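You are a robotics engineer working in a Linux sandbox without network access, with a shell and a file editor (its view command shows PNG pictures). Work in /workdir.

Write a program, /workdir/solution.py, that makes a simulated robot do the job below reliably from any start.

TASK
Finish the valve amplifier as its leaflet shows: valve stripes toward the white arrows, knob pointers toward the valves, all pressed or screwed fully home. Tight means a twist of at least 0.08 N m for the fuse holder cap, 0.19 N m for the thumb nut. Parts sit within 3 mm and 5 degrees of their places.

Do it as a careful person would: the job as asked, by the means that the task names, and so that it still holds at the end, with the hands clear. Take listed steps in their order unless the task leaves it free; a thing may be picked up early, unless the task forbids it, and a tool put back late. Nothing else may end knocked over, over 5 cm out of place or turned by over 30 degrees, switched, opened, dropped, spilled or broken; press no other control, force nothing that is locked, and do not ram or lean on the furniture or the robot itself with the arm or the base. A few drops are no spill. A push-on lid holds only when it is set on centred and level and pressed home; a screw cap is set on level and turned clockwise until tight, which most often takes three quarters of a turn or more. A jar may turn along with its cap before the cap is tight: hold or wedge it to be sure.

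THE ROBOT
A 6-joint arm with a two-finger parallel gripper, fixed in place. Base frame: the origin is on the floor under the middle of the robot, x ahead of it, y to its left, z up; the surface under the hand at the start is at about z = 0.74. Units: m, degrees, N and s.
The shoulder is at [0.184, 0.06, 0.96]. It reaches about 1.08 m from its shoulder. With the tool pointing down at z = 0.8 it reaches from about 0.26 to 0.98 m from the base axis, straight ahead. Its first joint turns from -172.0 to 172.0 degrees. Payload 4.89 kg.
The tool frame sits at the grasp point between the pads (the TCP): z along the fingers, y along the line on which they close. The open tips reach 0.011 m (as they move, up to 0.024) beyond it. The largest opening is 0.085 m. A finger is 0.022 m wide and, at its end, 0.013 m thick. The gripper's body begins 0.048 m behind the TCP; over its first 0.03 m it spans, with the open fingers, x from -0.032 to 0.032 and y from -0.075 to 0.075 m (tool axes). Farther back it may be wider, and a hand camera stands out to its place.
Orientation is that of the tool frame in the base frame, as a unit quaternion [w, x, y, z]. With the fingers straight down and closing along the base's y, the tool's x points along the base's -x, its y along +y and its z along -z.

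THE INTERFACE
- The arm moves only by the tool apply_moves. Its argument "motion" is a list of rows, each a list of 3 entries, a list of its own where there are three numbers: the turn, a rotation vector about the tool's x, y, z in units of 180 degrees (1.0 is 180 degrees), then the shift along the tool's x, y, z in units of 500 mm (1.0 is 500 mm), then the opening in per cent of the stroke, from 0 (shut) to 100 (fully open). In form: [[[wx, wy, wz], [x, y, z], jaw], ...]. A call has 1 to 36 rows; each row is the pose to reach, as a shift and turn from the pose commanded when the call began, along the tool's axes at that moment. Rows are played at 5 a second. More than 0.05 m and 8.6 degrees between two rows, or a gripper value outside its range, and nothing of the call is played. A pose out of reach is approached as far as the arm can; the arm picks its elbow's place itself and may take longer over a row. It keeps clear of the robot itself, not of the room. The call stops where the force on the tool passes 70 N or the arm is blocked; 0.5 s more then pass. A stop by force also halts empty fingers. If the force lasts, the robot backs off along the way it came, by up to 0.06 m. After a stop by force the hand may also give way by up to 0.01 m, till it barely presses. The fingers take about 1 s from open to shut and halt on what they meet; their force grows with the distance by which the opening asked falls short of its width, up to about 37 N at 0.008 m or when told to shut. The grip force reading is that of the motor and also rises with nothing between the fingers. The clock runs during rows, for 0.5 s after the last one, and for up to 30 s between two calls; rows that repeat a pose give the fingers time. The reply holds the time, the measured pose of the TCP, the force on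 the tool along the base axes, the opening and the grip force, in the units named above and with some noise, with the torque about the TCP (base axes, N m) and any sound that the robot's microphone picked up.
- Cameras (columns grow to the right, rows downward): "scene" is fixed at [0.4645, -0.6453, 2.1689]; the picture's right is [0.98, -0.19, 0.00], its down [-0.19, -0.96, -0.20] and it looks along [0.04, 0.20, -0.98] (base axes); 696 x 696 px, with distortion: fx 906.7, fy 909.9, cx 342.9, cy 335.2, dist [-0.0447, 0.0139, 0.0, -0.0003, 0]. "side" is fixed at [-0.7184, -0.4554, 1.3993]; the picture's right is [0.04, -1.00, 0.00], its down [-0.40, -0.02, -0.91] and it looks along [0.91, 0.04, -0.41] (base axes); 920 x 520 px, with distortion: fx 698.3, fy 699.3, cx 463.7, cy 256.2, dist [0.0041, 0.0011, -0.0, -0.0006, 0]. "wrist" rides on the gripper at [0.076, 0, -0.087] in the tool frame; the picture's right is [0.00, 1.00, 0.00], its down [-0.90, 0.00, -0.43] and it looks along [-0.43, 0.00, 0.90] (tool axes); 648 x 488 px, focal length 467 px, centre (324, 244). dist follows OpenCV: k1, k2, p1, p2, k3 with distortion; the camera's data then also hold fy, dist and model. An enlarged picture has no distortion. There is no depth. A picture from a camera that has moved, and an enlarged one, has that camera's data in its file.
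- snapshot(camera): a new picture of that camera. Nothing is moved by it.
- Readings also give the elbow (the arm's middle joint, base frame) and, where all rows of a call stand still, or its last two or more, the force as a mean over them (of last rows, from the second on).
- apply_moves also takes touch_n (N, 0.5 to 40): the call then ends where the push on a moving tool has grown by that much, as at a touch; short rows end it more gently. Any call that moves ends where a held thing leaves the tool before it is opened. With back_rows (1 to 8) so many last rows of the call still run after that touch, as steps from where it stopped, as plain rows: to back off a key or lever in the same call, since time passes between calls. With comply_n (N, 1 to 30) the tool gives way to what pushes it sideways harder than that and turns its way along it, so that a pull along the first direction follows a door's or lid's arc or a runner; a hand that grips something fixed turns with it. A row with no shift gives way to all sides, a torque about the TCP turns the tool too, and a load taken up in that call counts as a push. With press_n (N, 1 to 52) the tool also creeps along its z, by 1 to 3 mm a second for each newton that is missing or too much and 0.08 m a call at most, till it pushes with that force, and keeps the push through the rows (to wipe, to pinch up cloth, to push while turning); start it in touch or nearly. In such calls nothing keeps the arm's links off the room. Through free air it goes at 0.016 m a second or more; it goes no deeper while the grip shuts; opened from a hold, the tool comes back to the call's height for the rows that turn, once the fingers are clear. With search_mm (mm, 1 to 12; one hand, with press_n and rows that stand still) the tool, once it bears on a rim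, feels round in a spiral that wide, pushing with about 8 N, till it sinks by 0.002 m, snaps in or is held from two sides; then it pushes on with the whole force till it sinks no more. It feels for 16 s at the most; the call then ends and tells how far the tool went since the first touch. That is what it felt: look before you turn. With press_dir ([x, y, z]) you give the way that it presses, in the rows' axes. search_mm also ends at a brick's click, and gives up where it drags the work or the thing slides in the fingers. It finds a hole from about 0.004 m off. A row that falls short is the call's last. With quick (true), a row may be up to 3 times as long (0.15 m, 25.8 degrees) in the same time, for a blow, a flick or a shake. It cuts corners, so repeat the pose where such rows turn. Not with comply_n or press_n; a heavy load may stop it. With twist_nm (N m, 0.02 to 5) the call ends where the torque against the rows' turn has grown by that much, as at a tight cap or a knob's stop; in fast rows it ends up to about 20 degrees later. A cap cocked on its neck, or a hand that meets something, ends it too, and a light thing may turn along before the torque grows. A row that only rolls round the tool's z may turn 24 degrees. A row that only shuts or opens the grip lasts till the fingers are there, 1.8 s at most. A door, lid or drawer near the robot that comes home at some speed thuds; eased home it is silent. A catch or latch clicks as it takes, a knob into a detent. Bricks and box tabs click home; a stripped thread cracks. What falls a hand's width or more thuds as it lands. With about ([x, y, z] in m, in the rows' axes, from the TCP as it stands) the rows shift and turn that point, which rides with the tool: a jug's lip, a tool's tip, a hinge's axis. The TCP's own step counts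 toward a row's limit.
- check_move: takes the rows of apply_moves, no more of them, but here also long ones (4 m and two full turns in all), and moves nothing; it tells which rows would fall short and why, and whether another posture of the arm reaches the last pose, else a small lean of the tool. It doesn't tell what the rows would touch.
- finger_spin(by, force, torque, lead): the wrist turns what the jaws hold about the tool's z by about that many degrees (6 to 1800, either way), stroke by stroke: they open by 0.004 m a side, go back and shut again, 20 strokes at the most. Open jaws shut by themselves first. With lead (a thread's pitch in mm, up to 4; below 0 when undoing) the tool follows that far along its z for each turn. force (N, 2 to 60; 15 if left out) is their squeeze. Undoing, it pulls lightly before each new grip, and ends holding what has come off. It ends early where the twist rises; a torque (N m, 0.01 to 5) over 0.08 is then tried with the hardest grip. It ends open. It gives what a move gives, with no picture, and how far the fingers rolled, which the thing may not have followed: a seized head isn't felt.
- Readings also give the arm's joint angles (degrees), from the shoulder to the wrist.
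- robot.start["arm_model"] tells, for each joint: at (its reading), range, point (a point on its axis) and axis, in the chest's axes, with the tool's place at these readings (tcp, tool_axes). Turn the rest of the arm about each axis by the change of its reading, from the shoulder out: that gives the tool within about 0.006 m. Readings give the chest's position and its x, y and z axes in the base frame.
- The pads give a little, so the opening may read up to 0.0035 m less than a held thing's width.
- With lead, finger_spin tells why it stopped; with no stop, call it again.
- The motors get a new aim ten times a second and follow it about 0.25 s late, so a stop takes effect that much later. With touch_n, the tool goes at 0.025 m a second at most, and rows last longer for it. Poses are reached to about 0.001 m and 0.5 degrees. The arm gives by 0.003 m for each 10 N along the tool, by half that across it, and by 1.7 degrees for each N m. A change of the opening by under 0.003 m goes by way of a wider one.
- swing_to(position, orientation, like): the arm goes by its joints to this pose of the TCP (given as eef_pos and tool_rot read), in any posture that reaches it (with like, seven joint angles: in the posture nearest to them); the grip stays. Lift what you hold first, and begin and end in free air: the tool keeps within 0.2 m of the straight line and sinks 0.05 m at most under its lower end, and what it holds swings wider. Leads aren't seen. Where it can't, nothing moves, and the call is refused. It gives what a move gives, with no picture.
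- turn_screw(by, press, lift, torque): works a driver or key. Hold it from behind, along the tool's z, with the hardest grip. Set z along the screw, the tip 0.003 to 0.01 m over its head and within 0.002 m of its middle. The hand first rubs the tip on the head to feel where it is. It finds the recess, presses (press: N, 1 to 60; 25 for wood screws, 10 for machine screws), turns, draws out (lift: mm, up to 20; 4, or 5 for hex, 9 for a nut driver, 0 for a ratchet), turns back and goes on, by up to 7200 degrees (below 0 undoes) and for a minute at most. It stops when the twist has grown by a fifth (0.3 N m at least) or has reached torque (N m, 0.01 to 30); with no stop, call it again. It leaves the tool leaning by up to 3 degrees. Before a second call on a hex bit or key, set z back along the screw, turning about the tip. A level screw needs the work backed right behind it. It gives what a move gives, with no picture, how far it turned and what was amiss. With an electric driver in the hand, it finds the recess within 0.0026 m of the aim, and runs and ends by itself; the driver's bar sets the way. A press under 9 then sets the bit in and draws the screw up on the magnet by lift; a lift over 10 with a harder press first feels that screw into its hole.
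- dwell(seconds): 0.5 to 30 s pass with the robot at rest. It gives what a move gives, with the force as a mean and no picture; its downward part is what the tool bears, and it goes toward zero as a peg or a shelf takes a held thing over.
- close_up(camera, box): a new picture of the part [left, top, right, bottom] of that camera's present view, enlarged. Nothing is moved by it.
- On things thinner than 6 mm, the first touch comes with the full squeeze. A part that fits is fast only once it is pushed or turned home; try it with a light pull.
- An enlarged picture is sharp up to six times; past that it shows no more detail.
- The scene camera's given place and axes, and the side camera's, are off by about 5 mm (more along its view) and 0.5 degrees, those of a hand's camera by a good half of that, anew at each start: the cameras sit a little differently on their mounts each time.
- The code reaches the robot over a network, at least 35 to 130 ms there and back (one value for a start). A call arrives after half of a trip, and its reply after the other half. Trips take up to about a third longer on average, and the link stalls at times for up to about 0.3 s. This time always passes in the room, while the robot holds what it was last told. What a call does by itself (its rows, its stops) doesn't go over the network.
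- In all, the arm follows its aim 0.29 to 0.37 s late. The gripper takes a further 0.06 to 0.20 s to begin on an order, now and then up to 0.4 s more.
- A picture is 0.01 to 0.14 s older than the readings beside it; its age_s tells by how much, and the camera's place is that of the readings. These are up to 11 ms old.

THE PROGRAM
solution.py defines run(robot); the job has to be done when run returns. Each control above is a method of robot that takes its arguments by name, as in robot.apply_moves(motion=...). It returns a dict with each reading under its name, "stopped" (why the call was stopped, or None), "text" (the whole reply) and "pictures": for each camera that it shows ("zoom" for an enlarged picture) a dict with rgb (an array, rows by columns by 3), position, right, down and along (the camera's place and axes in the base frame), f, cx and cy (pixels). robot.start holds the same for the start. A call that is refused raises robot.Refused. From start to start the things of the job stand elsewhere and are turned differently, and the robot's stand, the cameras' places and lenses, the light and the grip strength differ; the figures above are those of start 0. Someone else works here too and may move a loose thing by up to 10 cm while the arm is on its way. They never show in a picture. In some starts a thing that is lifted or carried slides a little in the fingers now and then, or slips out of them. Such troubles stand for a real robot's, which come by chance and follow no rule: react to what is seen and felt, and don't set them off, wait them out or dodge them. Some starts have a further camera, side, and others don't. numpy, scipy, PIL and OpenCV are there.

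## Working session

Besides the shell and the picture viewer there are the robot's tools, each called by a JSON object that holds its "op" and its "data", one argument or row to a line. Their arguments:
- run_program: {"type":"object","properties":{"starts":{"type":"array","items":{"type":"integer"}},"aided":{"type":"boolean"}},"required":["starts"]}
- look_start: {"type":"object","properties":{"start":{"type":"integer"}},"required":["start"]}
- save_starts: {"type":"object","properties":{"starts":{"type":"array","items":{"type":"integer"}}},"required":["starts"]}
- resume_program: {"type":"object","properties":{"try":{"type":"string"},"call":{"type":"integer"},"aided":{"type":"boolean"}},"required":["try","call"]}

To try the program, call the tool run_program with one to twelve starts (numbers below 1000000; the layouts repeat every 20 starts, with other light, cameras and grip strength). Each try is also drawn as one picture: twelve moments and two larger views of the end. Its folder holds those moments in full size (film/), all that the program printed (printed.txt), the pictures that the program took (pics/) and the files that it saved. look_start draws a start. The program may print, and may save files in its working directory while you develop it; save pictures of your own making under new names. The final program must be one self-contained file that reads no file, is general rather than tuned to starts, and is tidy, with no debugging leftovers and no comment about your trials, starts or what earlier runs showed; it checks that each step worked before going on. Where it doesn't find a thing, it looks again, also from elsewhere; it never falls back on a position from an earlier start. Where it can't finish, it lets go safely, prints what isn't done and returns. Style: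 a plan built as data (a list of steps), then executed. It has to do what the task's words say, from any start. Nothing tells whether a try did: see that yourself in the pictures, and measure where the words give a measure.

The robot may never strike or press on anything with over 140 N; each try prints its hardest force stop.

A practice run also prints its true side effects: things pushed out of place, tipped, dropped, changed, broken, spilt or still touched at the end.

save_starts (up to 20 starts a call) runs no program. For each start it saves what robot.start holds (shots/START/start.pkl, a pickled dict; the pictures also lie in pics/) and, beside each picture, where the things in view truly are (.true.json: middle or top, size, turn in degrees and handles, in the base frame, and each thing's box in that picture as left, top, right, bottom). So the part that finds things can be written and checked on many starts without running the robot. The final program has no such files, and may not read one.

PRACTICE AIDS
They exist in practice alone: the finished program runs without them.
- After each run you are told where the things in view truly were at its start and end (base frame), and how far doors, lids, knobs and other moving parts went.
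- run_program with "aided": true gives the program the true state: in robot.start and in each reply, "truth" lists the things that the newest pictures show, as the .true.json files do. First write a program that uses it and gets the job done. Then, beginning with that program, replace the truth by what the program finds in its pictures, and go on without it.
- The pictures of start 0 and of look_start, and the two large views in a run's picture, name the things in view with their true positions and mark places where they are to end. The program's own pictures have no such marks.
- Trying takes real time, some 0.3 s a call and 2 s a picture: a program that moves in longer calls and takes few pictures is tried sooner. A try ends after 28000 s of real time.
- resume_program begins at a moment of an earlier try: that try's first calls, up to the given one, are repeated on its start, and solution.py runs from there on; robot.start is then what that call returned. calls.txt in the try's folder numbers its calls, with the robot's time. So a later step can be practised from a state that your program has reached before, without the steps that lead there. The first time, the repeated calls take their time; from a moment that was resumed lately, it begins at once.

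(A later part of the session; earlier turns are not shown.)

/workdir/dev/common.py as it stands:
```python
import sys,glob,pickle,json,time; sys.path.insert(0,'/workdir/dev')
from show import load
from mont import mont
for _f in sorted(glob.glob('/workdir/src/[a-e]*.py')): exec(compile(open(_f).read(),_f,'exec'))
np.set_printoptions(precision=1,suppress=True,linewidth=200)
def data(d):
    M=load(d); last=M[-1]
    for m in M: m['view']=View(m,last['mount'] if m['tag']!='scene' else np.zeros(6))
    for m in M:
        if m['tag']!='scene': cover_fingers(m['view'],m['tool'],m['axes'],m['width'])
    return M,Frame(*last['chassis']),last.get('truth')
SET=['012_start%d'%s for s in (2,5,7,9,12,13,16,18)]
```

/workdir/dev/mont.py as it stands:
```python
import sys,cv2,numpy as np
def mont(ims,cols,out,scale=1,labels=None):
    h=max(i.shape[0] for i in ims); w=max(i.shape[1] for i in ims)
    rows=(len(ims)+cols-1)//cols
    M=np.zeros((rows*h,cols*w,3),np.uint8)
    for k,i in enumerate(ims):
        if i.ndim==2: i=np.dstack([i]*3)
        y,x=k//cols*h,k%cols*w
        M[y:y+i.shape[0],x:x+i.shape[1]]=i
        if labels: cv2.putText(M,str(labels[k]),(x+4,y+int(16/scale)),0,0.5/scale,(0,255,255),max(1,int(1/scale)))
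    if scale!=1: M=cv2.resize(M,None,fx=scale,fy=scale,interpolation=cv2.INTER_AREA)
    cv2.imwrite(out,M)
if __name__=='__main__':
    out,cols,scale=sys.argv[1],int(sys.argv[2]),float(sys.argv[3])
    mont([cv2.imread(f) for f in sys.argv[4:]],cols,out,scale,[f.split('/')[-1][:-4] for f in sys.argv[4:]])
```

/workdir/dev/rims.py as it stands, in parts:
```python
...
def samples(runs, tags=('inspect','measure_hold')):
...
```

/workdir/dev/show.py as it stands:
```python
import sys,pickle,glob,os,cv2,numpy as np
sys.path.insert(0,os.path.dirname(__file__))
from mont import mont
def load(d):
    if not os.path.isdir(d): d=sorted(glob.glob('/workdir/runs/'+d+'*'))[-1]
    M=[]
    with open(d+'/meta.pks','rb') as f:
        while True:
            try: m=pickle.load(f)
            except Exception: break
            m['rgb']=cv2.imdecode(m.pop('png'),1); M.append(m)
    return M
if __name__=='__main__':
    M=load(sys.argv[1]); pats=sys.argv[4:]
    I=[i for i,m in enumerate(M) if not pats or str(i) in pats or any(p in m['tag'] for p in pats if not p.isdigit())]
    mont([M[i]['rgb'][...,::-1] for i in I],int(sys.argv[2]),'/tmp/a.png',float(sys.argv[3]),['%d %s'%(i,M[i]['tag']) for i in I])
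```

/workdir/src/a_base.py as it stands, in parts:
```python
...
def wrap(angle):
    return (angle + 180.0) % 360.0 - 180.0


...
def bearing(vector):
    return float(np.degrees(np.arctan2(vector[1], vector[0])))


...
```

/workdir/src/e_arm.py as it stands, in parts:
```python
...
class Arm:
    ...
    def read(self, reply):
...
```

{"op": "run_program", "data": {
  "starts": [0,1,2,4,6,8,9,10],
  "aided": true
}}

```text
start 0: the program ran to its end; ended at 1878 s after 848 calls; force stops 0; side effects: amp guard on the floor; picture: runs/015_start0/film.png
truly, at the start (base frame, m): amplifier chassis middle [0.527, -0.407, 0.841], turned -147.0 degrees; fuse middle [0.571, -0.081, 0.76], turned -133.0 degrees; valve guard middle [0.802, -0.134, 0.747], turned -41.0 degrees; short preamp valve middle [0.608, -0.117, 0.785], turned -118.0 degrees; valve shield can middle [0.42, -0.634, 0.782], turned -123.0 degrees; short preamp valve middle [0.69, -0.194, 0.785], turned -153.0 degrees; valve shield can middle [0.386, -0.705, 0.782], turned -139.0 degrees; tall power valve middle [0.649, -0.155, 0.796], turned -158.0 degrees; tall power valve middle [0.771, -0.271, 0.796], turned -123.0 degrees; bulbous rectifier valve middle [0.73, -0.232, 0.802], turned -103.0 degrees; pointer knob middle [0.305, -0.351, 0.749], turned -106.0 degrees; pointer knob middle [0.233, -0.644, 0.749], turned -138.0 degrees; pointer knob middle [0.232, -0.424, 0.749], turned -108.0 degrees; pointer knob middle [0.201, -0.57, 0.749], turned -71.0 degrees; lamp jewel middle [0.288, -0.406, 0.75], turned -127.0 degrees; fuse holder cap middle [0.292, -0.609, 0.755], turned -100.0 degrees
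truly, at the end (base frame, m): amplifier chassis middle [0.527, -0.407, 0.841], turned -147.0 degrees; fuse middle [0.416, -0.462, 0.805], turned 2.0 degrees; valve guard middle [0.266, 0.164, 0.007], turned 142.0 degrees; short preamp valve middle [0.611, -0.346, 0.842], turned -147.0 degrees; valve shield can middle [0.568, -0.375, 0.845], turned 177.0 degrees; short preamp valve middle [0.568, -0.375, 0.842], turned -147.0 degrees; valve shield can middle [0.611, -0.346, 0.844], turned -48.0 degrees; tall power valve middle [0.524, -0.403, 0.853], turned -148.0 degrees; tall power valve middle [0.481, -0.432, 0.853], turned -148.0 degrees; bulbous rectifier valve middle [0.437, -0.46, 0.859], turned -147.0 degrees; pointer knob middle [0.471, -0.37, 0.815], turned -146.0 degrees; pointer knob middle [0.558, -0.313, 0.815], turned -145.0 degrees; pointer knob middle [0.515, -0.341, 0.815], turned -146.0 degrees; pointer knob middle [0.602, -0.284, 0.815], turned -146.0 degrees; lamp jewel middle [0.424, -0.401, 0.812], turned -112.0 degrees; fuse holder cap middle [0.383, -0.432, 0.833], turned 37.0 degrees
screw_cap  the fuse holder cap is not where it was seen
slip set_guard  1354.2

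start 1: the program ran to its end; ended at 1304 s after 597 calls; force stops 0; side effects: none; picture: runs/015_start1/film.png
truly, at the start (base frame, m): amplifier chassis middle [0.479, -0.37, 0.841], turned -128.0 degrees; fuse middle [0.565, -0.114, 0.76], turned -133.0 degrees; valve guard middle [0.808, -0.141, 0.747], turned -49.0 degrees; short preamp valve middle [0.603, -0.15, 0.785], turned -118.0 degrees; valve shield can middle [0.43, -0.686, 0.782], turned -146.0 degrees; short preamp valve middle [0.685, -0.226, 0.785], turned -153.0 degrees; valve shield can middle [0.364, -0.621, 0.782], turned -132.0 degrees; tall power valve middle [0.644, -0.188, 0.796], turned -158.0 degrees; tall power valve middle [0.767, -0.302, 0.796], turned -123.0 degrees; bulbous rectifier valve middle [0.726, -0.264, 0.802], turned -103.0 degrees; pointer knob middle [0.221, -0.425, 0.749], turned -105.0 degrees; pointer knob middle [0.157, -0.521, 0.749], turned -167.0 degrees; pointer knob middle [0.267, -0.531, 0.749], turned -114.0 degrees; pointer knob middle [0.201, -0.488, 0.749], turned -127.0 degrees; lamp jewel middle [0.304, -0.561, 0.75], turned -153.0 degrees; fuse holder cap middle [0.233, -0.629, 0.755], turned -144.0 degrees
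truly, at the end (base frame, m): amplifier chassis middle [0.479, -0.37, 0.841], turned -128.0 degrees; fuse middle [0.347, -0.437, 0.821], turned -99.0 degrees; valve guard middle [0.475, -0.366, 0.922], turned -128.0 degrees; short preamp valve middle [0.539, -0.285, 0.842], turned -128.0 degrees; valve shield can middle [0.43, -0.686, 0.782], turned -146.0 degrees; short preamp valve middle [0.507, -0.326, 0.842], turned -128.0 degrees; valve shield can middle [0.539, -0.285, 0.844], turned 53.0 degrees; tall power valve middle [0.475, -0.367, 0.853], turned -127.0 degrees; tall power valve middle [0.443, -0.408, 0.853], turned -128.0 degrees; bulbous rectifier valve middle [0.411, -0.448, 0.859], turned -127.0 degrees; pointer knob middle [0.51, -0.229, 0.815], turned -128.0 degrees; pointer knob middle [0.446, -0.311, 0.815], turned -128.0 degrees; pointer knob middle [0.478, -0.27, 0.815], turned -128.0 degrees; pointer knob middle [0.414, -0.352, 0.815], turned -128.0 degrees; lamp jewel middle [0.38, -0.396, 0.812], turned -88.0 degrees; fuse holder cap middle [0.347, -0.438, 0.827], turned 49.0 degrees
push_on shield can there is no room to take the shield can
push_on shield can there is no room to take the shield can
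push_on shield can there is no room to take the shield can
screw_nut  there is no room to take the thumb nut
screw_nut  there is no room to take the thumb nut
screw_nut  there is no room to take the thumb nut

start 2: the program ran to its end; ended at 1705 s after 773 calls; force stops 0; side effects: none; picture: runs/015_start2/film.png
truly, at the start (base frame, m): amplifier chassis middle [0.474, -0.365, 0.841], turned -151.0 degrees; fuse middle [0.659, -0.169, 0.76], turned -134.0 degrees; valve guard middle [0.804, -0.163, 0.747], turned -37.0 degrees; short preamp valve middle [0.696, -0.205, 0.785], turned -119.0 degrees; valve shield can middle [0.398, -0.66, 0.782], turned -134.0 degrees; short preamp valve middle [0.777, -0.283, 0.785], turned -154.0 degrees; valve shield can middle [0.339, -0.711, 0.782], turned -118.0 degrees; tall power valve middle [0.737, -0.244, 0.796], turned -159.0 degrees; tall power valve middle [0.858, -0.36, 0.796], turned -124.0 degrees; bulbous rectifier valve middle [0.817, -0.321, 0.802], turned -104.0 degrees; pointer knob middle [0.219, -0.449, 0.749], turned -126.0 degrees; pointer knob middle [0.176, -0.477, 0.749], turned 171.0 degrees; pointer knob middle [0.266, -0.5, 0.749], turned -149.0 degrees; pointer knob middle [0.169, -0.542, 0.749], turned -108.0 degrees; lamp jewel middle [0.241, -0.536, 0.75], turned -116.0 degrees; fuse holder cap middle [0.28, -0.583, 0.755], turned -122.0 degrees
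truly, at the end (base frame, m): amplifier chassis middle [0.474, -0.365, 0.841], turned -151.0 degrees; fuse middle [0.305, -0.361, 0.805], turned -164.0 degrees; valve guard middle [0.472, -0.361, 0.922], turned 29.0 degrees; short preamp valve middle [0.562, -0.309, 0.842], turned -150.0 degrees; valve shield can middle [0.516, -0.335, 0.844], turned 172.0 degrees; short preamp valve middle [0.516, -0.335, 0.842], turned -150.0 degrees; valve shield can middle [0.562, -0.309, 0.844], turned -28.0 degrees; tall power valve middle [0.471, -0.36, 0.853], turned -151.0 degrees; tall power valve middle [0.426, -0.386, 0.853], turned -151.0 degrees; bulbous rectifier valve middle [0.381, -0.411, 0.859], turned -151.0 degrees; pointer knob middle [0.42, -0.323, 0.815], turned -150.0 degrees; pointer knob middle [0.466, -0.298, 0.815], turned -150.0 degrees; pointer knob middle [0.511, -0.272, 0.815], turned -150.0 degrees; pointer knob middle [0.556, -0.247, 0.815], turned -150.0 degrees; lamp jewel middle [0.372, -0.351, 0.812], turned -79.0 degrees; fuse holder cap middle [0.346, -0.338, 0.813], turned -163.0 degrees
push_on lamp jewel the lamp jewel is not where it was seen
screw_cap  the fuse holder cap is not where it was seen

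start 4: the program ran to its end; ended at 2158 s after 627 calls; force stops 0; side effects: none; picture: runs/015_start4/film.png
truly, at the start (base frame, m): amplifier chassis middle [0.541, -0.396, 0.841], turned -135.0 degrees; fuse middle [0.596, -0.121, 0.76], turned -134.0 degrees; valve guard middle [0.779, -0.186, 0.747], turned -46.0 degrees; short preamp valve middle [0.634, -0.158, 0.785], turned -119.0 degrees; valve shield can middle [0.409, -0.658, 0.782], turned -145.0 degrees; short preamp valve middle [0.714, -0.236, 0.785], turned -154.0 degrees; valve shield can middle [0.396, -0.738, 0.782], turned -101.0 degrees; tall power valve middle [0.674, -0.197, 0.796], turned -159.0 degrees; tall power valve middle [0.794, -0.314, 0.796], turned -124.0 degrees; bulbous rectifier valve middle [0.754, -0.275, 0.802], turned -104.0 degrees; pointer knob middle [0.333, -0.405, 0.749], turned -88.0 degrees; pointer knob middle [0.349, -0.508, 0.749], turned -145.0 degrees; pointer knob middle [0.244, -0.42, 0.749], turned -155.0 degrees; pointer knob middle [0.216, -0.491, 0.749], turned -124.0 degrees; lamp jewel middle [0.287, -0.581, 0.75], turned -160.0 degrees; fuse holder cap middle [0.241, -0.645, 0.755], turned -155.0 degrees
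truly, at the end (base frame, m): amplifier chassis middle [0.541, -0.396, 0.841], turned -135.0 degrees; fuse middle [0.402, -0.448, 0.821], turned -99.0 degrees; valve guard middle [0.537, -0.393, 0.922], turned -135.0 degrees; short preamp valve middle [0.611, -0.319, 0.841], turned -135.0 degrees; valve shield can middle [0.574, -0.356, 0.844], turned 94.0 degrees; short preamp valve middle [0.574, -0.356, 0.842], turned -135.0 degrees; valve shield can middle [0.611, -0.319, 0.844], turned -12.0 degrees; tall power valve middle [0.537, -0.393, 0.852], turned -135.0 degrees; tall power valve middle [0.501, -0.429, 0.852], turned -135.0 degrees; bulbous rectifier valve middle [0.464, -0.466, 0.859], turned -136.0 degrees; pointer knob middle [0.479, -0.371, 0.815], turned -135.0 degrees; pointer knob middle [0.516, -0.334, 0.815], turned -136.0 degrees; pointer knob middle [0.552, -0.297, 0.815], turned -135.0 degrees; pointer knob middle [0.589, -0.26, 0.815], turned -135.0 degrees; lamp jewel middle [0.439, -0.41, 0.812], turned -134.0 degrees; fuse holder cap middle [0.402, -0.448, 0.827], turned 38.0 degrees

start 6: the program ran to its end; ended at 1693 s after 773 calls; force stops 0; side effects: amp fuse cap on the floor; picture: runs/015_start6/film.png
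truly, at the start (base frame, m): amplifier chassis middle [0.456, -0.344, 0.841], turned -133.0 degrees; fuse middle [0.627, -0.123, 0.76], turned -137.0 degrees; valve guard middle [0.762, -0.118, 0.747], turned -43.0 degrees; short preamp valve middle [0.663, -0.161, 0.785], turned -122.0 degrees; valve shield can middle [0.318, -0.653, 0.782], turned -146.0 degrees; short preamp valve middle [0.739, -0.243, 0.785], turned -157.0 degrees; valve shield can middle [0.33, -0.744, 0.782], turned -160.0 degrees; tall power valve middle [0.701, -0.202, 0.796], turned -162.0 degrees; tall power valve middle [0.816, -0.324, 0.796], turned -127.0 degrees; bulbous rectifier valve middle [0.778, -0.283, 0.802], turned -107.0 degrees; pointer knob middle [0.218, -0.426, 0.749], turned -93.0 degrees; pointer knob middle [0.267, -0.469, 0.749], turned 160.0 degrees; pointer knob middle [0.305, -0.511, 0.749], turned -115.0 degrees; pointer knob middle [0.2, -0.542, 0.749], turned -113.0 degrees; lamp jewel middle [0.293, -0.561, 0.75], turned -137.0 degrees; fuse holder cap middle [0.374, -0.562, 0.755], turned -129.0 degrees
truly, at the end (base frame, m): amplifier chassis middle [0.456, -0.344, 0.841], turned -133.0 degrees; fuse middle [0.336, -0.417, 0.805], turned -175.0 degrees; valve guard middle [0.453, -0.34, 0.922], turned -133.0 degrees; short preamp valve middle [0.524, -0.265, 0.842], turned -134.0 degrees; valve shield can middle [0.488, -0.302, 0.844], turned 158.0 degrees; short preamp valve middle [0.488, -0.302, 0.842], turned -134.0 degrees; valve shield can middle [0.524, -0.265, 0.844], turned -69.0 degrees; tall power valve middle [0.453, -0.34, 0.853], turned -133.0 degrees; tall power valve middle [0.417, -0.378, 0.853], turned -134.0 degrees; bulbous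 rectifier valve middle [0.381, -0.416, 0.859], turned -134.0 degrees; pointer knob middle [0.393, -0.32, 0.815], turned -134.0 degrees; pointer knob middle [0.429, -0.282, 0.815], turned -134.0 degrees; pointer knob middle [0.465, -0.244, 0.815], turned -134.0 degrees; pointer knob middle [0.501, -0.207, 0.815], turned -133.0 degrees; lamp jewel middle [0.355, -0.36, 0.812], turned -112.0 degrees; fuse holder cap middle [0.04, -0.551, 0.015], turned 118.0 degrees
screw_cap  the fuse holder cap is not where it was seen

start 8: the program ran to its end; ended at 1413 s after 680 calls; force stops 0; side effects: none; picture: runs/015_start8/film.png
truly, at the start (base frame, m): amplifier chassis middle [0.463, -0.331, 0.841], turned -141.0 degrees; fuse middle [0.618, -0.128, 0.76], turned -136.0 degrees; valve guard middle [0.767, -0.101, 0.747], turned -51.0 degrees; short preamp valve middle [0.654, -0.166, 0.785], turned -121.0 degrees; valve shield can middle [0.392, -0.643, 0.782], turned -127.0 degrees; short preamp valve middle [0.731, -0.247, 0.785], turned -156.0 degrees; valve shield can middle [0.333, -0.692, 0.782], turned -162.0 degrees; tall power valve middle [0.693, -0.207, 0.796], turned -161.0 degrees; tall power valve middle [0.808, -0.328, 0.796], turned -126.0 degrees; bulbous rectifier valve middle [0.77, -0.288, 0.802], turned -106.0 degrees; pointer knob middle [0.252, -0.465, 0.749], turned -107.0 degrees; pointer knob middle [0.202, -0.612, 0.749], turned -174.0 degrees; pointer knob middle [0.35, -0.59, 0.749], turned -125.0 degrees; pointer knob middle [0.175, -0.538, 0.749], turned -75.0 degrees; lamp jewel middle [0.299, -0.479, 0.75], turned -140.0 degrees; fuse holder cap middle [0.28, -0.666, 0.755], turned -115.0 degrees
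truly, at the end (base frame, m): amplifier chassis middle [0.463, -0.331, 0.841], turned -141.0 degrees; valve guard middle [0.46, -0.328, 0.922], turned 39.0 degrees; short preamp valve middle [0.541, -0.261, 0.842], turned -141.0 degrees; valve shield can middle [0.392, -0.643, 0.782], turned -127.0 degrees; short preamp valve middle [0.5, -0.294, 0.842], turned -141.0 degrees; valve shield can middle [0.541, -0.261, 0.844], turned -71.0 degrees; tall power valve middle [0.46, -0.327, 0.853], turned -141.0 degrees; tall power valve middle [0.42, -0.36, 0.853], turned -142.0 degrees; bulbous rectifier valve middle [0.38, -0.393, 0.859], turned -141.0 degrees; pointer knob middle [0.404, -0.3, 0.815], turned -141.0 degrees; pointer knob middle [0.484, -0.234, 0.815], turned -141.0 degrees; pointer knob middle [0.444, -0.267, 0.815], turned -141.0 degrees; pointer knob middle [0.525, -0.201, 0.815], turned -141.0 degrees; lamp jewel middle [0.361, -0.335, 0.812], turned 166.0 degrees; fuse holder cap middle [0.32, -0.369, 0.827], turned 74.0 degrees; thumb nut middle [0.458, -0.592, 0.747], turned -172.0 degrees
push_on shield can there is no room to take the shield can
push_on shield can there is no room to take the shield can
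push_on shield can there is no room to take the shield can
screw_nut  there is no room to take the thumb nut
screw_nut  no thumb nut was found
screw_nut  no thumb nut was found

start 9: the program ran to its end; ended at 1464 s after 618 calls; force stops 0; side effects: none; picture: runs/015_start9/film.png
truly, at the start (base frame, m): amplifier chassis middle [0.483, -0.394, 0.841], turned -134.0 degrees; fuse middle [0.54, -0.119, 0.76], turned -130.0 degrees; valve guard middle [0.839, -0.219, 0.747], turned -56.0 degrees; short preamp valve middle [0.58, -0.153, 0.785], turned -115.0 degrees; valve shield can middle [0.396, -0.644, 0.782], turned -130.0 degrees; short preamp valve middle [0.666, -0.224, 0.785], turned -150.0 degrees; valve shield can middle [0.369, -0.756, 0.782], turned -148.0 degrees; tall power valve middle [0.623, -0.189, 0.796], turned -155.0 degrees; tall power valve middle [0.752, -0.296, 0.796], turned -120.0 degrees; bulbous rectifier valve middle [0.709, -0.26, 0.802], turned -100.0 degrees; pointer knob middle [0.225, -0.489, 0.749], turned -114.0 degrees; pointer knob middle [0.247, -0.439, 0.749], turned 167.0 degrees; pointer knob middle [0.285, -0.407, 0.749], turned -105.0 degrees; pointer knob middle [0.264, -0.635, 0.749], turned -86.0 degrees; lamp jewel middle [0.317, -0.525, 0.75], turned -129.0 degrees; fuse holder cap middle [0.31, -0.608, 0.755], turned -108.0 degrees
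truly, at the end (base frame, m): amplifier chassis middle [0.483, -0.394, 0.841], turned -134.0 degrees; fuse middle [0.345, -0.45, 0.821], turned -94.0 degrees; valve guard middle [0.479, -0.391, 0.922], turned -134.0 degrees; short preamp valve middle [0.551, -0.316, 0.841], turned -133.0 degrees; valve shield can middle [0.515, -0.353, 0.844], turned 171.0 degrees; short preamp valve middle [0.515, -0.353, 0.842], turned -134.0 degrees; valve shield can middle [0.551, -0.316, 0.844], turned -62.0 degrees; tall power valve middle [0.479, -0.391, 0.853], turned -134.0 degrees; tall power valve middle [0.443, -0.429, 0.852], turned -134.0 degrees; bulbous rectifier valve middle [0.408, -0.466, 0.859], turned -135.0 degrees; pointer knob middle [0.42, -0.37, 0.815], turned -134.0 degrees; pointer knob middle [0.492, -0.295, 0.815], turned -134.0 degrees; pointer knob middle [0.456, -0.333, 0.815], turned -134.0 degrees; pointer knob middle [0.528, -0.258, 0.815], turned -134.0 degrees; lamp jewel middle [0.382, -0.411, 0.812], turned -179.0 degrees; fuse holder cap middle [0.345, -0.449, 0.827], turned 82.0 degrees

start 10: the program ran to its end; ended at 1832 s after 665 calls; force stops 0; side effects: none; picture: runs/015_start10/film.png
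truly, at the start (base frame, m): amplifier chassis middle [0.476, -0.328, 0.841], turned -138.0 degrees; fuse middle [0.569, -0.076, 0.76], turned -134.0 degrees; valve guard middle [0.762, -0.097, 0.747], turned -40.0 degrees; short preamp valve middle [0.606, -0.113, 0.785], turned -119.0 degrees; valve shield can middle [0.415, -0.631, 0.782], turned -151.0 degrees; short preamp valve middle [0.687, -0.191, 0.785], turned -154.0 degrees; valve shield can middle [0.281, -0.694, 0.782], turned -157.0 degrees; tall power valve middle [0.646, -0.152, 0.796], turned -159.0 degrees; tall power valve middle [0.767, -0.269, 0.796], turned -124.0 degrees; bulbous rectifier valve middle [0.727, -0.23, 0.802], turned -104.0 degrees; pointer knob middle [0.282, -0.443, 0.749], turned -133.0 degrees; pointer knob middle [0.217, -0.492, 0.749], turned 164.0 degrees; pointer knob middle [0.399, -0.554, 0.749], turned -140.0 degrees; pointer knob middle [0.302, -0.503, 0.749], turned -73.0 degrees; lamp jewel middle [0.465, -0.562, 0.75], turned -134.0 degrees; fuse holder cap middle [0.367, -0.602, 0.755], turned -169.0 degrees
truly, at the end (base frame, m): amplifier chassis middle [0.476, -0.328, 0.841], turned -138.0 degrees; fuse middle [0.334, -0.373, 0.821], turned -99.0 degrees; valve guard middle [0.473, -0.324, 0.922], turned -138.0 degrees; short preamp valve middle [0.55, -0.254, 0.842], turned -139.0 degrees; valve shield can middle [0.511, -0.289, 0.844], turned 154.0 degrees; short preamp valve middle [0.511, -0.289, 0.842], turned -138.0 degrees; valve shield can middle [0.55, -0.254, 0.844], turned -66.0 degrees; tall power valve middle [0.473, -0.324, 0.853], turned -138.0 degrees; tall power valve middle [0.434, -0.359, 0.853], turned -138.0 degrees; bulbous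 rectifier valve middle [0.396, -0.394, 0.859], turned -138.0 degrees; pointer knob middle [0.531, -0.194, 0.815], turned -137.0 degrees; pointer knob middle [0.492, -0.229, 0.815], turned -138.0 degrees; pointer knob middle [0.454, -0.264, 0.815], turned -138.0 degrees; pointer knob middle [0.415, -0.299, 0.815], turned -138.0 degrees; lamp jewel middle [0.374, -0.337, 0.812], turned -125.0 degrees; fuse holder cap middle [0.335, -0.373, 0.827], turned 21.0 degrees
push_on red knob the red knob is not where it was seen
```

```bash
cd /workdir; cat > dev/sec.sh <<'E'
#!/bin/bash
# sec.sh RUN 'start pattern' 'end pattern'
sed -n "/$2/,/$3/p" /workdir/runs/$1/log.txt | grep -v "^settle" | sed 's/np.float64//g; s/array//g; s/<_run_code//; s/<_run_module_as_main//; s/the force on the tool changed by as much.*/touch/; s/; the commanded pose is now the measured one//' | cut -c1-${4:-175}
E
chmod +x dev/sec.sh; for s in 0 2 6; do echo START $s; dev/sec.sh 015_start$s "== push_on fuse" "== screw_cap"; done
```

```text
START 0
== push_on fuse
  * way 5.00 0.00
travel<go<grasp t 621.9 [-213.3 -243.2   69.3] h 0.5 F [-0.3  0.6 -0.9] Tz 0.01 w 17.2 0.1 
  # picture 87 look_at<inspect<grasp<take
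  * inspect fuse 0.63 [0.2 1.6 0. ] | truth [-0.1  0. ] top -0.4 yaw -133.0 tilt 0
feel<grasp<take t 626.3 [-216.2 -243.3   50.1] h -0.1 F [-0.9 -0.7 -0.5] Tz 0.03 w 17.2 0.0 
set_jaw<grasp<take t 628.1 [-216.1 -243.4   50. ] h -0.1 F [ 0.  -0.2  0. ] Tz 0.0 w 5.9 35.3 
  # picture 88 look_at<measure_hold<grasp<take
  * hold fuse 0.63 [ -0.    0.4 -46. ] [-0.2  0.4 -0. ] | truth [-0.3 -0.3] top -0.4 yaw -134.0 tilt 1
move<grasp<take t 629.9 [-216.7 -242.6   69.3] h -0.1 F [ 0.4 -1.1  0. ] Tz 0.03 w 5.9 35.4 
travel<go<bring t 634.3 [133.3 -58.3 262.6] h 34.9 F [-0.3  0.1  1.4] Tz 0.01 w 5.9 35.2 
  # picture 89 bring<push_on
  * panel 0.68 [ 0.4 -0.4  0. ]
travel<go<bring t 637.5 [135.1 -56.9 139.6] h 34.9 F [ 0.2 -0.2 -0.5] Tz 0.01 w 5.9 35.6 
  # picture 90 look_at<measure_hold<bring<push_on
  * hold fuse 0.37 [ -0.2   0.7 -46. ] [-4.8 -2.5 -0. ] | truth [5.1 0.1] top 0.0 yaw -99.0 tilt 1
  * room [9.] 35.00
move<bring<push_on t 641.0 [130.4 -55.1 130.9] h 34.9 F [0.2 0.  0. ] Tz -0.01 w 5.9 35.1 
feel<push_on t 646.2 [130.3 -53.9 127.9] h 34.9 F [ 0.3 -0.4 -0.3] Tz -0.03 w 5.9 35.9 ["stopped in row 7: touch
feel<push_on t 647.6 [130.5 -53.6 127.9] h 34.9 F [ 1.3 -0.3  0.2] Tz -0.04 w 5.9 35.5 ["stopped in row 4: touch
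  * pushed fuse [ 0.3 -0.2 16.9] 
move<push_on t 648.6 [130.5 -53.6 127.9] h 34.9 F [-0.9 -0.3  0.6] Tz 0.01 w 5.9 35.2 
set_jaw<let_go<push_on t 650.0 [130.5 -53.6 127.9] h 35.3 F [ 1.1  0.  -0.4] Tz 0.03 w 18.3 0.1 
move<push_on t 653.0 [130.9 -53.5 152.9] h 35.3 F [-0.3  0.  -0.1] Tz -0.02 w 18.3 0.0 
  # picture 91 look_at<inspect<push_on
  * inspect fuse 0.39 [-3.8 -0.7  0. ] | truth [8.7 0.7] top 16.6 yaw -98.0 tilt 0
== screw_cap 
START 2
== push_on fuse
  * way 5.00 0.00
travel<go<grasp t 597.8 [-257.5  -72.7   70.8] h -0.1 F [0.7 0.5 0.4] Tz 0.01 w 17.7 0.0 
  # picture 92 look_at<inspect<grasp<take
  * inspect fuse 0.61 [0.3 0.6 0. ] | truth [ 0.2 -0. ] top 0.1 yaw -134.0 tilt 0
feel<grasp<take t 601.9 [-258.2  -73.9   50.7] h -0.1 F [ 0.6  0.  -0.3] Tz -0.03 w 17.7 0.0 
set_jaw<grasp<take t 603.3 [-258.2  -73.9   50.7] h -0.1 F [ 0.4 -0.6  0.3] Tz 0.01 w 6.2 34.4 
  # picture 93 look_at<measure_hold<grasp<take
  * hold fuse 0.59 [ -0.   -0.4 -46.7] [-0.  0. -0.] | truth [ 0.2 -0.1] top 0.1 yaw -134.0 tilt 0
move<grasp<take t 605.0 [-258.  -74.   71.] h -0.1 F [-0.1 -0.1  0.1] Tz -0.04 w 6.2 34.8 
travel<go<bring t 609.3 [134.1 -55.8 261.9] h 34.9 F [-0.9 -0.2  0.6] Tz -0.03 w 6.2 34.3 
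  # picture 94 bring<push_on
  * panel 0.72 [ 0.1 -0.   0. ]
travel<go<bring t 612.3 [135.  -57.1 139.9] h 34.9 F [0.2 0.1 0.4] Tz 0.0 w 6.2 34.3 
  # picture 95 look_at<measure_hold<bring<push_on
  * hold fuse 0.51 [ -0.1  -0.4 -46.7] [ 4.8  0.3 -0. ] | truth [-4.4  2.4] top -0.0 yaw -99.0 tilt 0
  * room [9.] 35.00
move<bring<push_on t 615.6 [137.5 -62.  130.1] h 34.9 F [ 0.   0.6 -0.4] Tz 0.0 w 6.2 35.0 
feel<push_on t 618.0 [138.5 -59.8 128.8] h 34.9 F [ 0.  -1.8 -0.5] Tz 0.02 w 6.2 34.1 ["stopped in row 4: touch
feel<push_on t 619.2 [137.6 -61.5 128.9] h 34.9 F [ 0.  -0.1  1.2] Tz 0.0 w 6.2 34.9 ["stopped in row 3: touch
  * pushed fuse [-0.3  0.5 17.2] 
move<push_on t 620.1 [137.6 -61.4 128.9] h 34.9 F [-0.2 -0.3  0.3] Tz 0.01 w 6.2 35.1 
set_jaw<let_go<push_on t 621.6 [137.6 -61.4 128.9] h 34.9 F [-0.2  0.7 -0.7] Tz 0.04 w 17.7 0.1 
move<push_on t 624.5 [137.7 -60.3 154.6] h 34.9 F [-0.2  0.3 -0.6] Tz -0.01 w 17.7 0.0 
  # picture 96 look_at<inspect<push_on
  * inspect fuse 0.40 [-3.1  1.9  0. ] | truth [-2.3  0.6] top 17.1 yaw -99.0 tilt 2
== screw_cap 
START 6
== push_on fuse
  * way 5.00 0.00
travel<go<grasp t 596.8 [-278.   -23.7   71.9] h 0.2 F [-0.1 -0.7  0.2] Tz -0.02 w 18.3 0.0 
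  # picture 90 look_at<inspect<grasp<take
  * inspect fuse 0.62 [ 0.4 -0.9  0. ] | truth [-0.1  0.1] top 0.1 yaw -137.0 tilt 0
feel<grasp<take t 601.6 [-277.3  -22.    49.9] h 0.2 F [ 0.7 -0.3 -0.5] Tz 0.02 w 18.3 0.0 
set_jaw<grasp<take t 605.7 [-277.   -23.3   49.9] h 0.2 F [-0.2 -0.4  0.2] Tz 0.02 w 6.2 29.4 
  # picture 91 look_at<measure_hold<grasp<take
  * hold fuse 0.64 [  0.1   0.5 -45.9] [ 0.5 -0.4  0. ] | truth [-0.2  0.7] top 0.1 yaw -137.0 tilt 1
move<grasp<take t 607.4 [-277.7  -23.    69.1] h 0.2 F [-0.6  0.1 -0.9] Tz 0.0 w 6.2 29.7 
travel<go<bring t 611.9 [134.6 -57.4 265.4] h 35.1 F [ 0.5 -0.1 -1. ] Tz -0.01 w 6.2 29.6 
  # picture 92 bring<push_on
  * panel 0.75 [-0.1 -0.2  0. ]
travel<go<bring t 614.9 [135.6 -58.7 139.4] h 35.1 F [ 0.2 -1.   0.1] Tz 0.02 w 6.2 29.6 
  # picture 93 look_at<measure_hold<bring<push_on
  * hold fuse 0.45 [  0.5   0.1 -45.9] [-4.8 -2.2 -0. ] | truth [4.5 1.7] top -0.4 yaw -102.0 tilt 0
  * room [9.] 35.00
move<bring<push_on t 618.1 [131.2 -55.5 130.5] h 35.1 F [-0.2 -0.5  0.4] Tz -0.03 w 6.2 29.6 
feel<push_on t 621.5 [130.4 -55.  128.1] h 35.1 F [ 0.5 -0.7  0.2] Tz 0.01 w 6.2 29.5 ["stopped in row 5: touch
feel<push_on t 622.5 [130.8 -54.4 128.2] h 35.1 F [ 0.5 -1.1 -0.5] Tz 0.03 w 6.2 29.6 ["stopped in row 3: touch
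  * pushed fuse [ 0.3 -0.2 17.3] 
move<push_on t 623.4 [130.8 -54.4 128.1] h 34.7 F [-0.2  1.2 -0.3] Tz 0.0 w 6.2 29.7 
set_jaw<let_go<push_on t 624.7 [130.8 -54.4 128.1] h 34.7 F [1.  0.9 0.4] Tz -0.01 w 17.9 0.2 
move<push_on t 627.6 [131.2 -54.5 154.3] h 34.7 F [0.3 0.1 0.9] Tz -0.01 w 17.9 0.0 
  # picture 94 look_at<inspect<push_on
  * inspect fuse 0.41 [-2.9 -2.3  0. ] | truth [7.4 3.2] top 17.1 yaw -103.0 tilt 0
== screw_cap 
```

```bash
cd /workdir; dev/sec.sh 015_start0 "== set_guard" "== screw_nut" | head -24; grep -h "probe\|stroke -\|stroke [0-9]\|set on" runs/015_start{1,4,8,9,10}/log.txt | sed 's/heard: //g' | cut -c1-220
```

```text
== set_guard 
travel<go<see t 1333.1 [-310.3  -53.3  296.7] h 105.1 F [0.  0.3 0.7] Tz 0.02 w 34.1 0.1 
  # picture 98 see<set_guard
  * guard 0.79 [26.6]
travel<go<set_guard t 1340.0 [-379.7  -71.3   63.7] h 15.4 F [ 0.3  0.1 -0.2] Tz 0.01 w 66.3 0.1 
  # picture 99 set_guard
  * guard 0.65
feel<set_guard t 1345.4 [-381.6  -72.9   22.8] h 15.4 F [ 0.1  0.3 -0.1] Tz 0.02 w 66.3 0.1 
set_jaw<set_guard t 1348.2 [-380.9  -72.    23. ] h 15.2 F [0. 0. 0.] Tz -0.04 w 54.1 35.8 
move<set_guard t 1350.3 [-381.8  -73.    52.8] h 15.2 F [ 0.4 -0.3 -1.7] Tz 0.0 w 54.1 36.5 
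travel<go<set_guard t 1354.2 [-53.1 -10.3 299.2] h 80.1 F [0.4 1.4 1.2] Tz 0.0 w 28.6 0.9 ['stopped in row 17: the held thing left the tool']
!! SLIP set_guard 
set_jaw t 1356.0 [-57.2 -10.9 299. ] h 79.3 F [0.1 0.5 0.6] Tz -0.01 w 60.1 0.0 ['heard: thud']
move t 1358.6 [-56.8  -9.7 329.4] h 79.3 F [-0.4 -0.3 -0.9] Tz -0.01 w 60.1 0.1 
travel<go<see t 1362.4 [ -63.2 -110.3  358.2] h -0.9 F [-0.1  0.1  0.5] Tz -0.03 w 60.1 0.1 
  # picture 100 see
travel<go<see t 1366.4 [ 38.5 -12.8 355.5] h 89.1 F [-0.5 -0.7  0.5] Tz 0.01 w 60.1 0.0 
  # picture 101 see
travel<go<see t 1372.6 [-160.6   -9.5  356.7] h -90.8 F [0.4 0.3 0.2] Tz 0.0 w 60.1 0.1 
  # picture 102 see
!! truth [('fuse', ([124.3, -11.2,  64.6]), 90), ('valve guard', ([ -28.5, -592.9, -692.4]), 23), ('fuse holder cap', ([134.5, -53.8,  92.6]), 90)]
travel<go<see t 1376.0 [152.7  36.3 392.1] h -90.8 F [-0.7 -0.3  0.3] Tz -0.02 w 60.1 0.1 
  # picture 103 see<see_from<find_loose
travel<go<see t 1379.9 [ 284.2 -164.2  317.4] h -1.1 F [-0.9 -0.2  0.2] Tz -0.01 w 60.1 0.0 
  * stroke -132.50 -170.00
  * set on fuse holder cap 7.20
  * probe fuse holder cap 1137.15 [ 0.8  1.6  2.8  3.7  4.7  5.5  6.8  7.6  8.   9.1 10.8 11.8] [14. 16. 13. 13. 16.  7. 15. 12. 37. 46.  4. -2.]  [(0.827, 49.0)]
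  * set on thumb nut -0.50
  * probe thumb nut 4 [ 0.8  1.4  2.6  3.3  4.5  5.4  6.5  7.4  8.4  9.3 10.5 11.4] [ 8. 22. 20. 24. 29. 28. 40. 35. 34. 46. 35. 27.]  [(0.827, 49.0)]
  * stroke -132.50 -170.00
  * set on fuse holder cap 1.00
  * probe fuse holder cap 1119.32 [ 0.1  1.3  2.2  3.1  4.   5.4  6.2  7.1  8.2  9.2 10.2 11.1] [ 3.  4. 12. 11. 10. 11. 14.  4. 13. 13. 15. 17.]  [(0.827, 38.0)]
  * set on thumb nut -0.50
  * probe thumb nut 11 [ 0.6  1.6  2.5  3.8  4.7  5.5  6.8  7.6  8.5  9.7 10.6 11.9] [ 9.  8. 14. 16.  8.  0. 10. 12.  4.  3.  4.  1.]  [(0.827, 38.0)]
  * set on thumb nut -0.40
  * probe thumb nut 11 [0.8 1.9 2.9 4.1 5.1] [ 7. -4.  3. -6. -4.]  [(0.827, 38.0)]
  * stroke -132.50 -170.00
  * set on fuse holder cap 6.50
  * probe fuse holder cap 1107.02 [0.6 1.6 2.7 3.6 4.8] [12. 14. 15. 11.  4.]  [(0.827, 78.0)]
  * probe fuse holder cap 1109.14 [ 0.3  1.4  2.4  3.   3.7  5.1  5.9  7.2  8.3  9.3 10.1 11.3] [14. 15. 31. 54. 52. 38. 38. 35. 30. 28. 31. 28.]  [(0.827, 74.0)]
  * set on thumb nut 0.10
  * probe thumb nut 4 [ 0.6  1.2  2.4  3.3  4.5  5.7  6.1  7.2  8.3  9.4 10.4 11.5] [14. 21. 26. 30. 26. 23. 29. 34. 27. 28. 29. 33.]  [(0.827, 74.0)]
  * stroke -132.50 -170.00
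  * set on fuse holder cap 6.00
  * probe fuse holder cap 1115.05 [ 0.1  1.3  2.5  3.3  4.4  5.3  6.4  7.2  8.   9.1 10.2 11.3] [11. 12. 14. 14.  9. 11. 10. 23. 24. 18.  9.  9.]  [(0.827, 82.0)]
  * set on thumb nut -0.20
  * probe thumb nut 4 [ 0.6  1.2  2.4  3.6  4.2  5.4  6.4  7.5  8.2  9.5 10.6 11.4] [22. 26. 21. 26. 17. 24. 23. 21. 24. 24. 21. 19.]  [(0.827, 82.0)]
  * set on thumb nut 5.90
  * probe thumb nut 11 [1. 2. 3. 4. 5.] [5. 0. 1. 0. 1.]  [(0.827, 82.0)]
  * stroke -132.50 -170.00
  * set on fuse holder cap 6.20
  * probe fuse holder cap 1140.74 [0.8 1.9 3.  4.  4.7] [2. 2. 2. 2. 0.]  [(0.827, 21.0)]
  * probe fuse holder cap 1141.30 [ 0.2  1.5  2.4  3.1  4.4  5.2  6.1  7.3  8.1  9.3  9.9 11.2] [14.  2.  6. 18. 23. 17. 22. 11. 20. 20. 23. 26.]  [(0.827, 20.0)]
  * set on thumb nut -0.20
  * probe thumb nut 11 [1.2 2.3 3.3 3.9 4.9] [ 1. -3. -2.  0. -1.]  [(0.827, 21.0)]
  * set on thumb nut -0.30
  * probe thumb nut 11 [ 0.9  1.6  2.8  3.6  4.6  5.7  7.   7.7  8.7  9.8 10.8 11.8] [17. 16. 14. 11. 18. 13. 13. 12. 15. 12. 14.  9.]  [(0.827, 21.0)]
```

```bash
cd /workdir; cat > dev/slides.py <<'E'
exec(open('/workdir/dev/rims.py').read())
for run in sys.argv[1:]:
    S=samples([os.path.basename(run)],('measure_hold',)); prev=None; n=0; out=[]
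    for s in S:
        m=s['m']; ax=m['axes']*[-1,1,-1]; rel=(s['base']-m['tool'])@ax; y=s['truth']['yaw']-bearing(ax[:,0])
        if 'grasp' in s['tag']: prev=(rel,y,s['kind'],m['clock'])
        elif prev is not None and prev[2] is s['kind']:
            n+=1; d=rel-prev[0]
            if abs(d).max()>1.3 or s['truth']['tilt']>2 or abs(wrap(y-prev[1]))>3: out.append('%s #%d d=%s yaw %.0f tilt %d t=%.0f'%(s['kind'].name,s['i'],d,wrap(y-prev[1]),s['truth']['tilt'],m['clock']))
            prev=None
    print(os.path.basename(run),n,'; '.join(out))
E
sed -i 's/^import sys,glob/import os,sys,glob/' dev/common.py; python3 dev/slides.py runs/015*; dev/sec.sh 015_start4 "== screw_nut" "xxx" 150 | grep -v "^play\|^PROBE\|^travel\|#" | head -32
```

```text
015_start0 14 shield can #55 d=[ -0.6   0.6 -13.7] yaw 1 tilt 0 t=379; red knob #61 d=[ 1.4 -0.3 -1.6] yaw -2 tilt 0 t=434
015_start1 13 tall valve #31 d=[1.  0.3 3.9] yaw -1 tilt 2 t=182
015_start10 13 tall valve #31 d=[1.  0.3 3.9] yaw -1 tilt 2 t=182
015_start2 14 shield can #55 d=[-1.4 -0.2 -0.5] yaw 1 tilt 0 t=360; fuse holder cap #101 d=[1.7 0.1 1.8] yaw -0 tilt 7 t=647
015_start4 13 
015_start6 14 fuse holder cap #99 d=[-1.5 -0.   1.9] yaw -1 tilt 10 t=654
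015_start8 13 
015_start9 14 tall valve #31 d=[0.2 0.5 3. ] yaw 0 tilt 1 t=186
== screw_nut 
  * inspect thumb nut 0.56 [0.9 1.3 0. ]
  * way 17.00 0.00
  * inspect thumb nut 0.48 [-0.3 -0.3  0. ]
feel<grasp<take t 1018.7 [296.8   9.4  31.8] h -0.1 F [ 1.   0.1 -0.4] Tz 0.0 w 37.7 0.1 
set_jaw<grasp<take t 1020.2 [296.8   9.4  31.9] h -0.1 F [-0.2  0.   1. ] Tz -0.01 w 25.6 21.0 
  * hold thumb nut 0.51 [  0.3  -0.2 -31.9] [-0.6  0.6  0. ]
move<grasp<take t 1022.0 [296.9  11.1  51.2] h -0.1 F [-0.2 -0.2 -1.2] Tz 0.03 w 25.6 21.3 
  * panel 0.72 [-0.2  0.4  0. ]
  * hold thumb nut 0.58 [ -0.3   0.5 -31.9] [ 0.4 -0.4  0. ]
  * room [57.] 0.00
move<bring<set_on t 1030.5 [-149.4    0.2  240.7] h -0.1 F [ 0.6 -0.2  0. ] Tz 0.02 w 25.6 20.5 
feel<set_on<screw_nut t 1035.5 [-149.8    0.2  227.4] h -0.2 F [ 0.1 -1.4  0.2] Tz -0.02 w 25.6 20.6 ["stopped in row 17: touch
  * set on thumb nut -0.50
spin<screw_nut t 1088.3 [-149.6   -0.2  225.9] h 0.1 F [-0.1  0.4  0.3] Tz 0.0 w 37.9 0.1 ['fingers rolled: 720.0', 'strokes: 6']
spin<screw_nut t 1141.8 [-149.4    0.   224.1] h 0.5 F [0.4 0.4 0.8] Tz 0.02 w 37.9 0.1 ['fingers rolled: 720.0', 'strokes: 6']
spin<screw_nut t 1195.6 [-149.2   -0.2  222.9] h 1.0 F [-0.4 -0.1  0.3] Tz 0.01 w 37.9 0.0 ['fingers rolled: 720.0', 'strokes: 6']
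spin<screw_nut t 1255.2 [-149.2    0.3  222.4] h 2.2 F [0.3 0.3 0.3] Tz 0.01 w 38.2 0.1 ['fingers rolled: 720.0', 'strokes: 6']
spin<screw_nut t 1314.6 [-149.2   -0.2  221.9] h 4.1 F [ 0.  -0.3  0.3] Tz 0.01 w 38.2 0.1 ['fingers rolled: 720.0', 'strokes: 6']
spin<screw_nut t 1380.2 [-149.1   -0.2  222. ] h -37.1 F [0.1 0.3 0.2] Tz -0.02 w 38.2 0.1 ['fingers rolled: 643.0', 'strokes: 7']
spin<screw_nut t 1438.7 [-148.9   -0.   221.6] h -35.9 F [ 0.3  0.2 -0.7] Tz 0.01 w 38.5 0.0 ['fingers rolled: 720.0', 'strokes: 6']
spin<screw_nut t 1484.1 [-149.2   -0.2  221.7] h 20.4 F [0.4 0.1 1.1] Tz -0.03 w 38.0 0.1 ['fingers rolled: 152.0', 'strokes: 6', 'stopped: the twist 
spin<screw_nut t 1491.5 [-149.1   -0.4  221.8] h -24.7 F [ 1.  1. -1.] Tz -0.01 w 39.3 0.1 ['fingers rolled: 45.0', 'strokes: 1']
spin<screw_nut t 1538.1 [-149.2   -0.2  221.9] h -43.3 F [ 0.2  0.6 -1.3] Tz -0.01 w 39.7 0.0 ['fingers rolled: 258.0', 'strokes: 6', 'stopped: the tw
spin<screw_nut t 1545.5 [-149.4   -0.4  221.9] h -88.4 F [ 0.  -1.1  0.1] Tz 0.0 w 38.0 0.1 ['fingers rolled: 45.0', 'strokes: 1']
spin<screw_nut t 1605.5 [-149.5   -0.4  221.4] h 18.5 F [0.2 0.1 0.4] Tz -0.01 w 39.3 0.0 ['fingers rolled: 341.0', 'strokes: 7', 'stopped: the twist 
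set_jaw<screw_nut t 1606.8 [-149.5   -0.4  221.4] h 18.5 F [ 0.4 -0.6  0.4] Tz 0.01 w 26.1 20.8 
  * probe thumb nut 11 [ 0.6  1.6  2.5  3.8  4.7  5.5  6.8  7.6  8.5  9.7 10.6 11.9] [ 9.  8. 14. 16.  8.  0. 10. 12.  4.  3.  4.  1.]  [(0.827, 38.0)
set_jaw<let_go<screw_nut t 1624.9 [-149.5    0.9  221.2] h 6.5 F [-0.2  0.2 -0.2] Tz 0.01 w 38.1 0.1 
move<screw_nut t 1627.8 [-150.1   -0.1  250.6] h 6.5 F [-0.4  0.6 -0.6] Tz -0.02 w 38.1 0.1 
  * inspect thumb nut 0.48 [ 0.8 -0.4  0. ]
== screw_nut 
```

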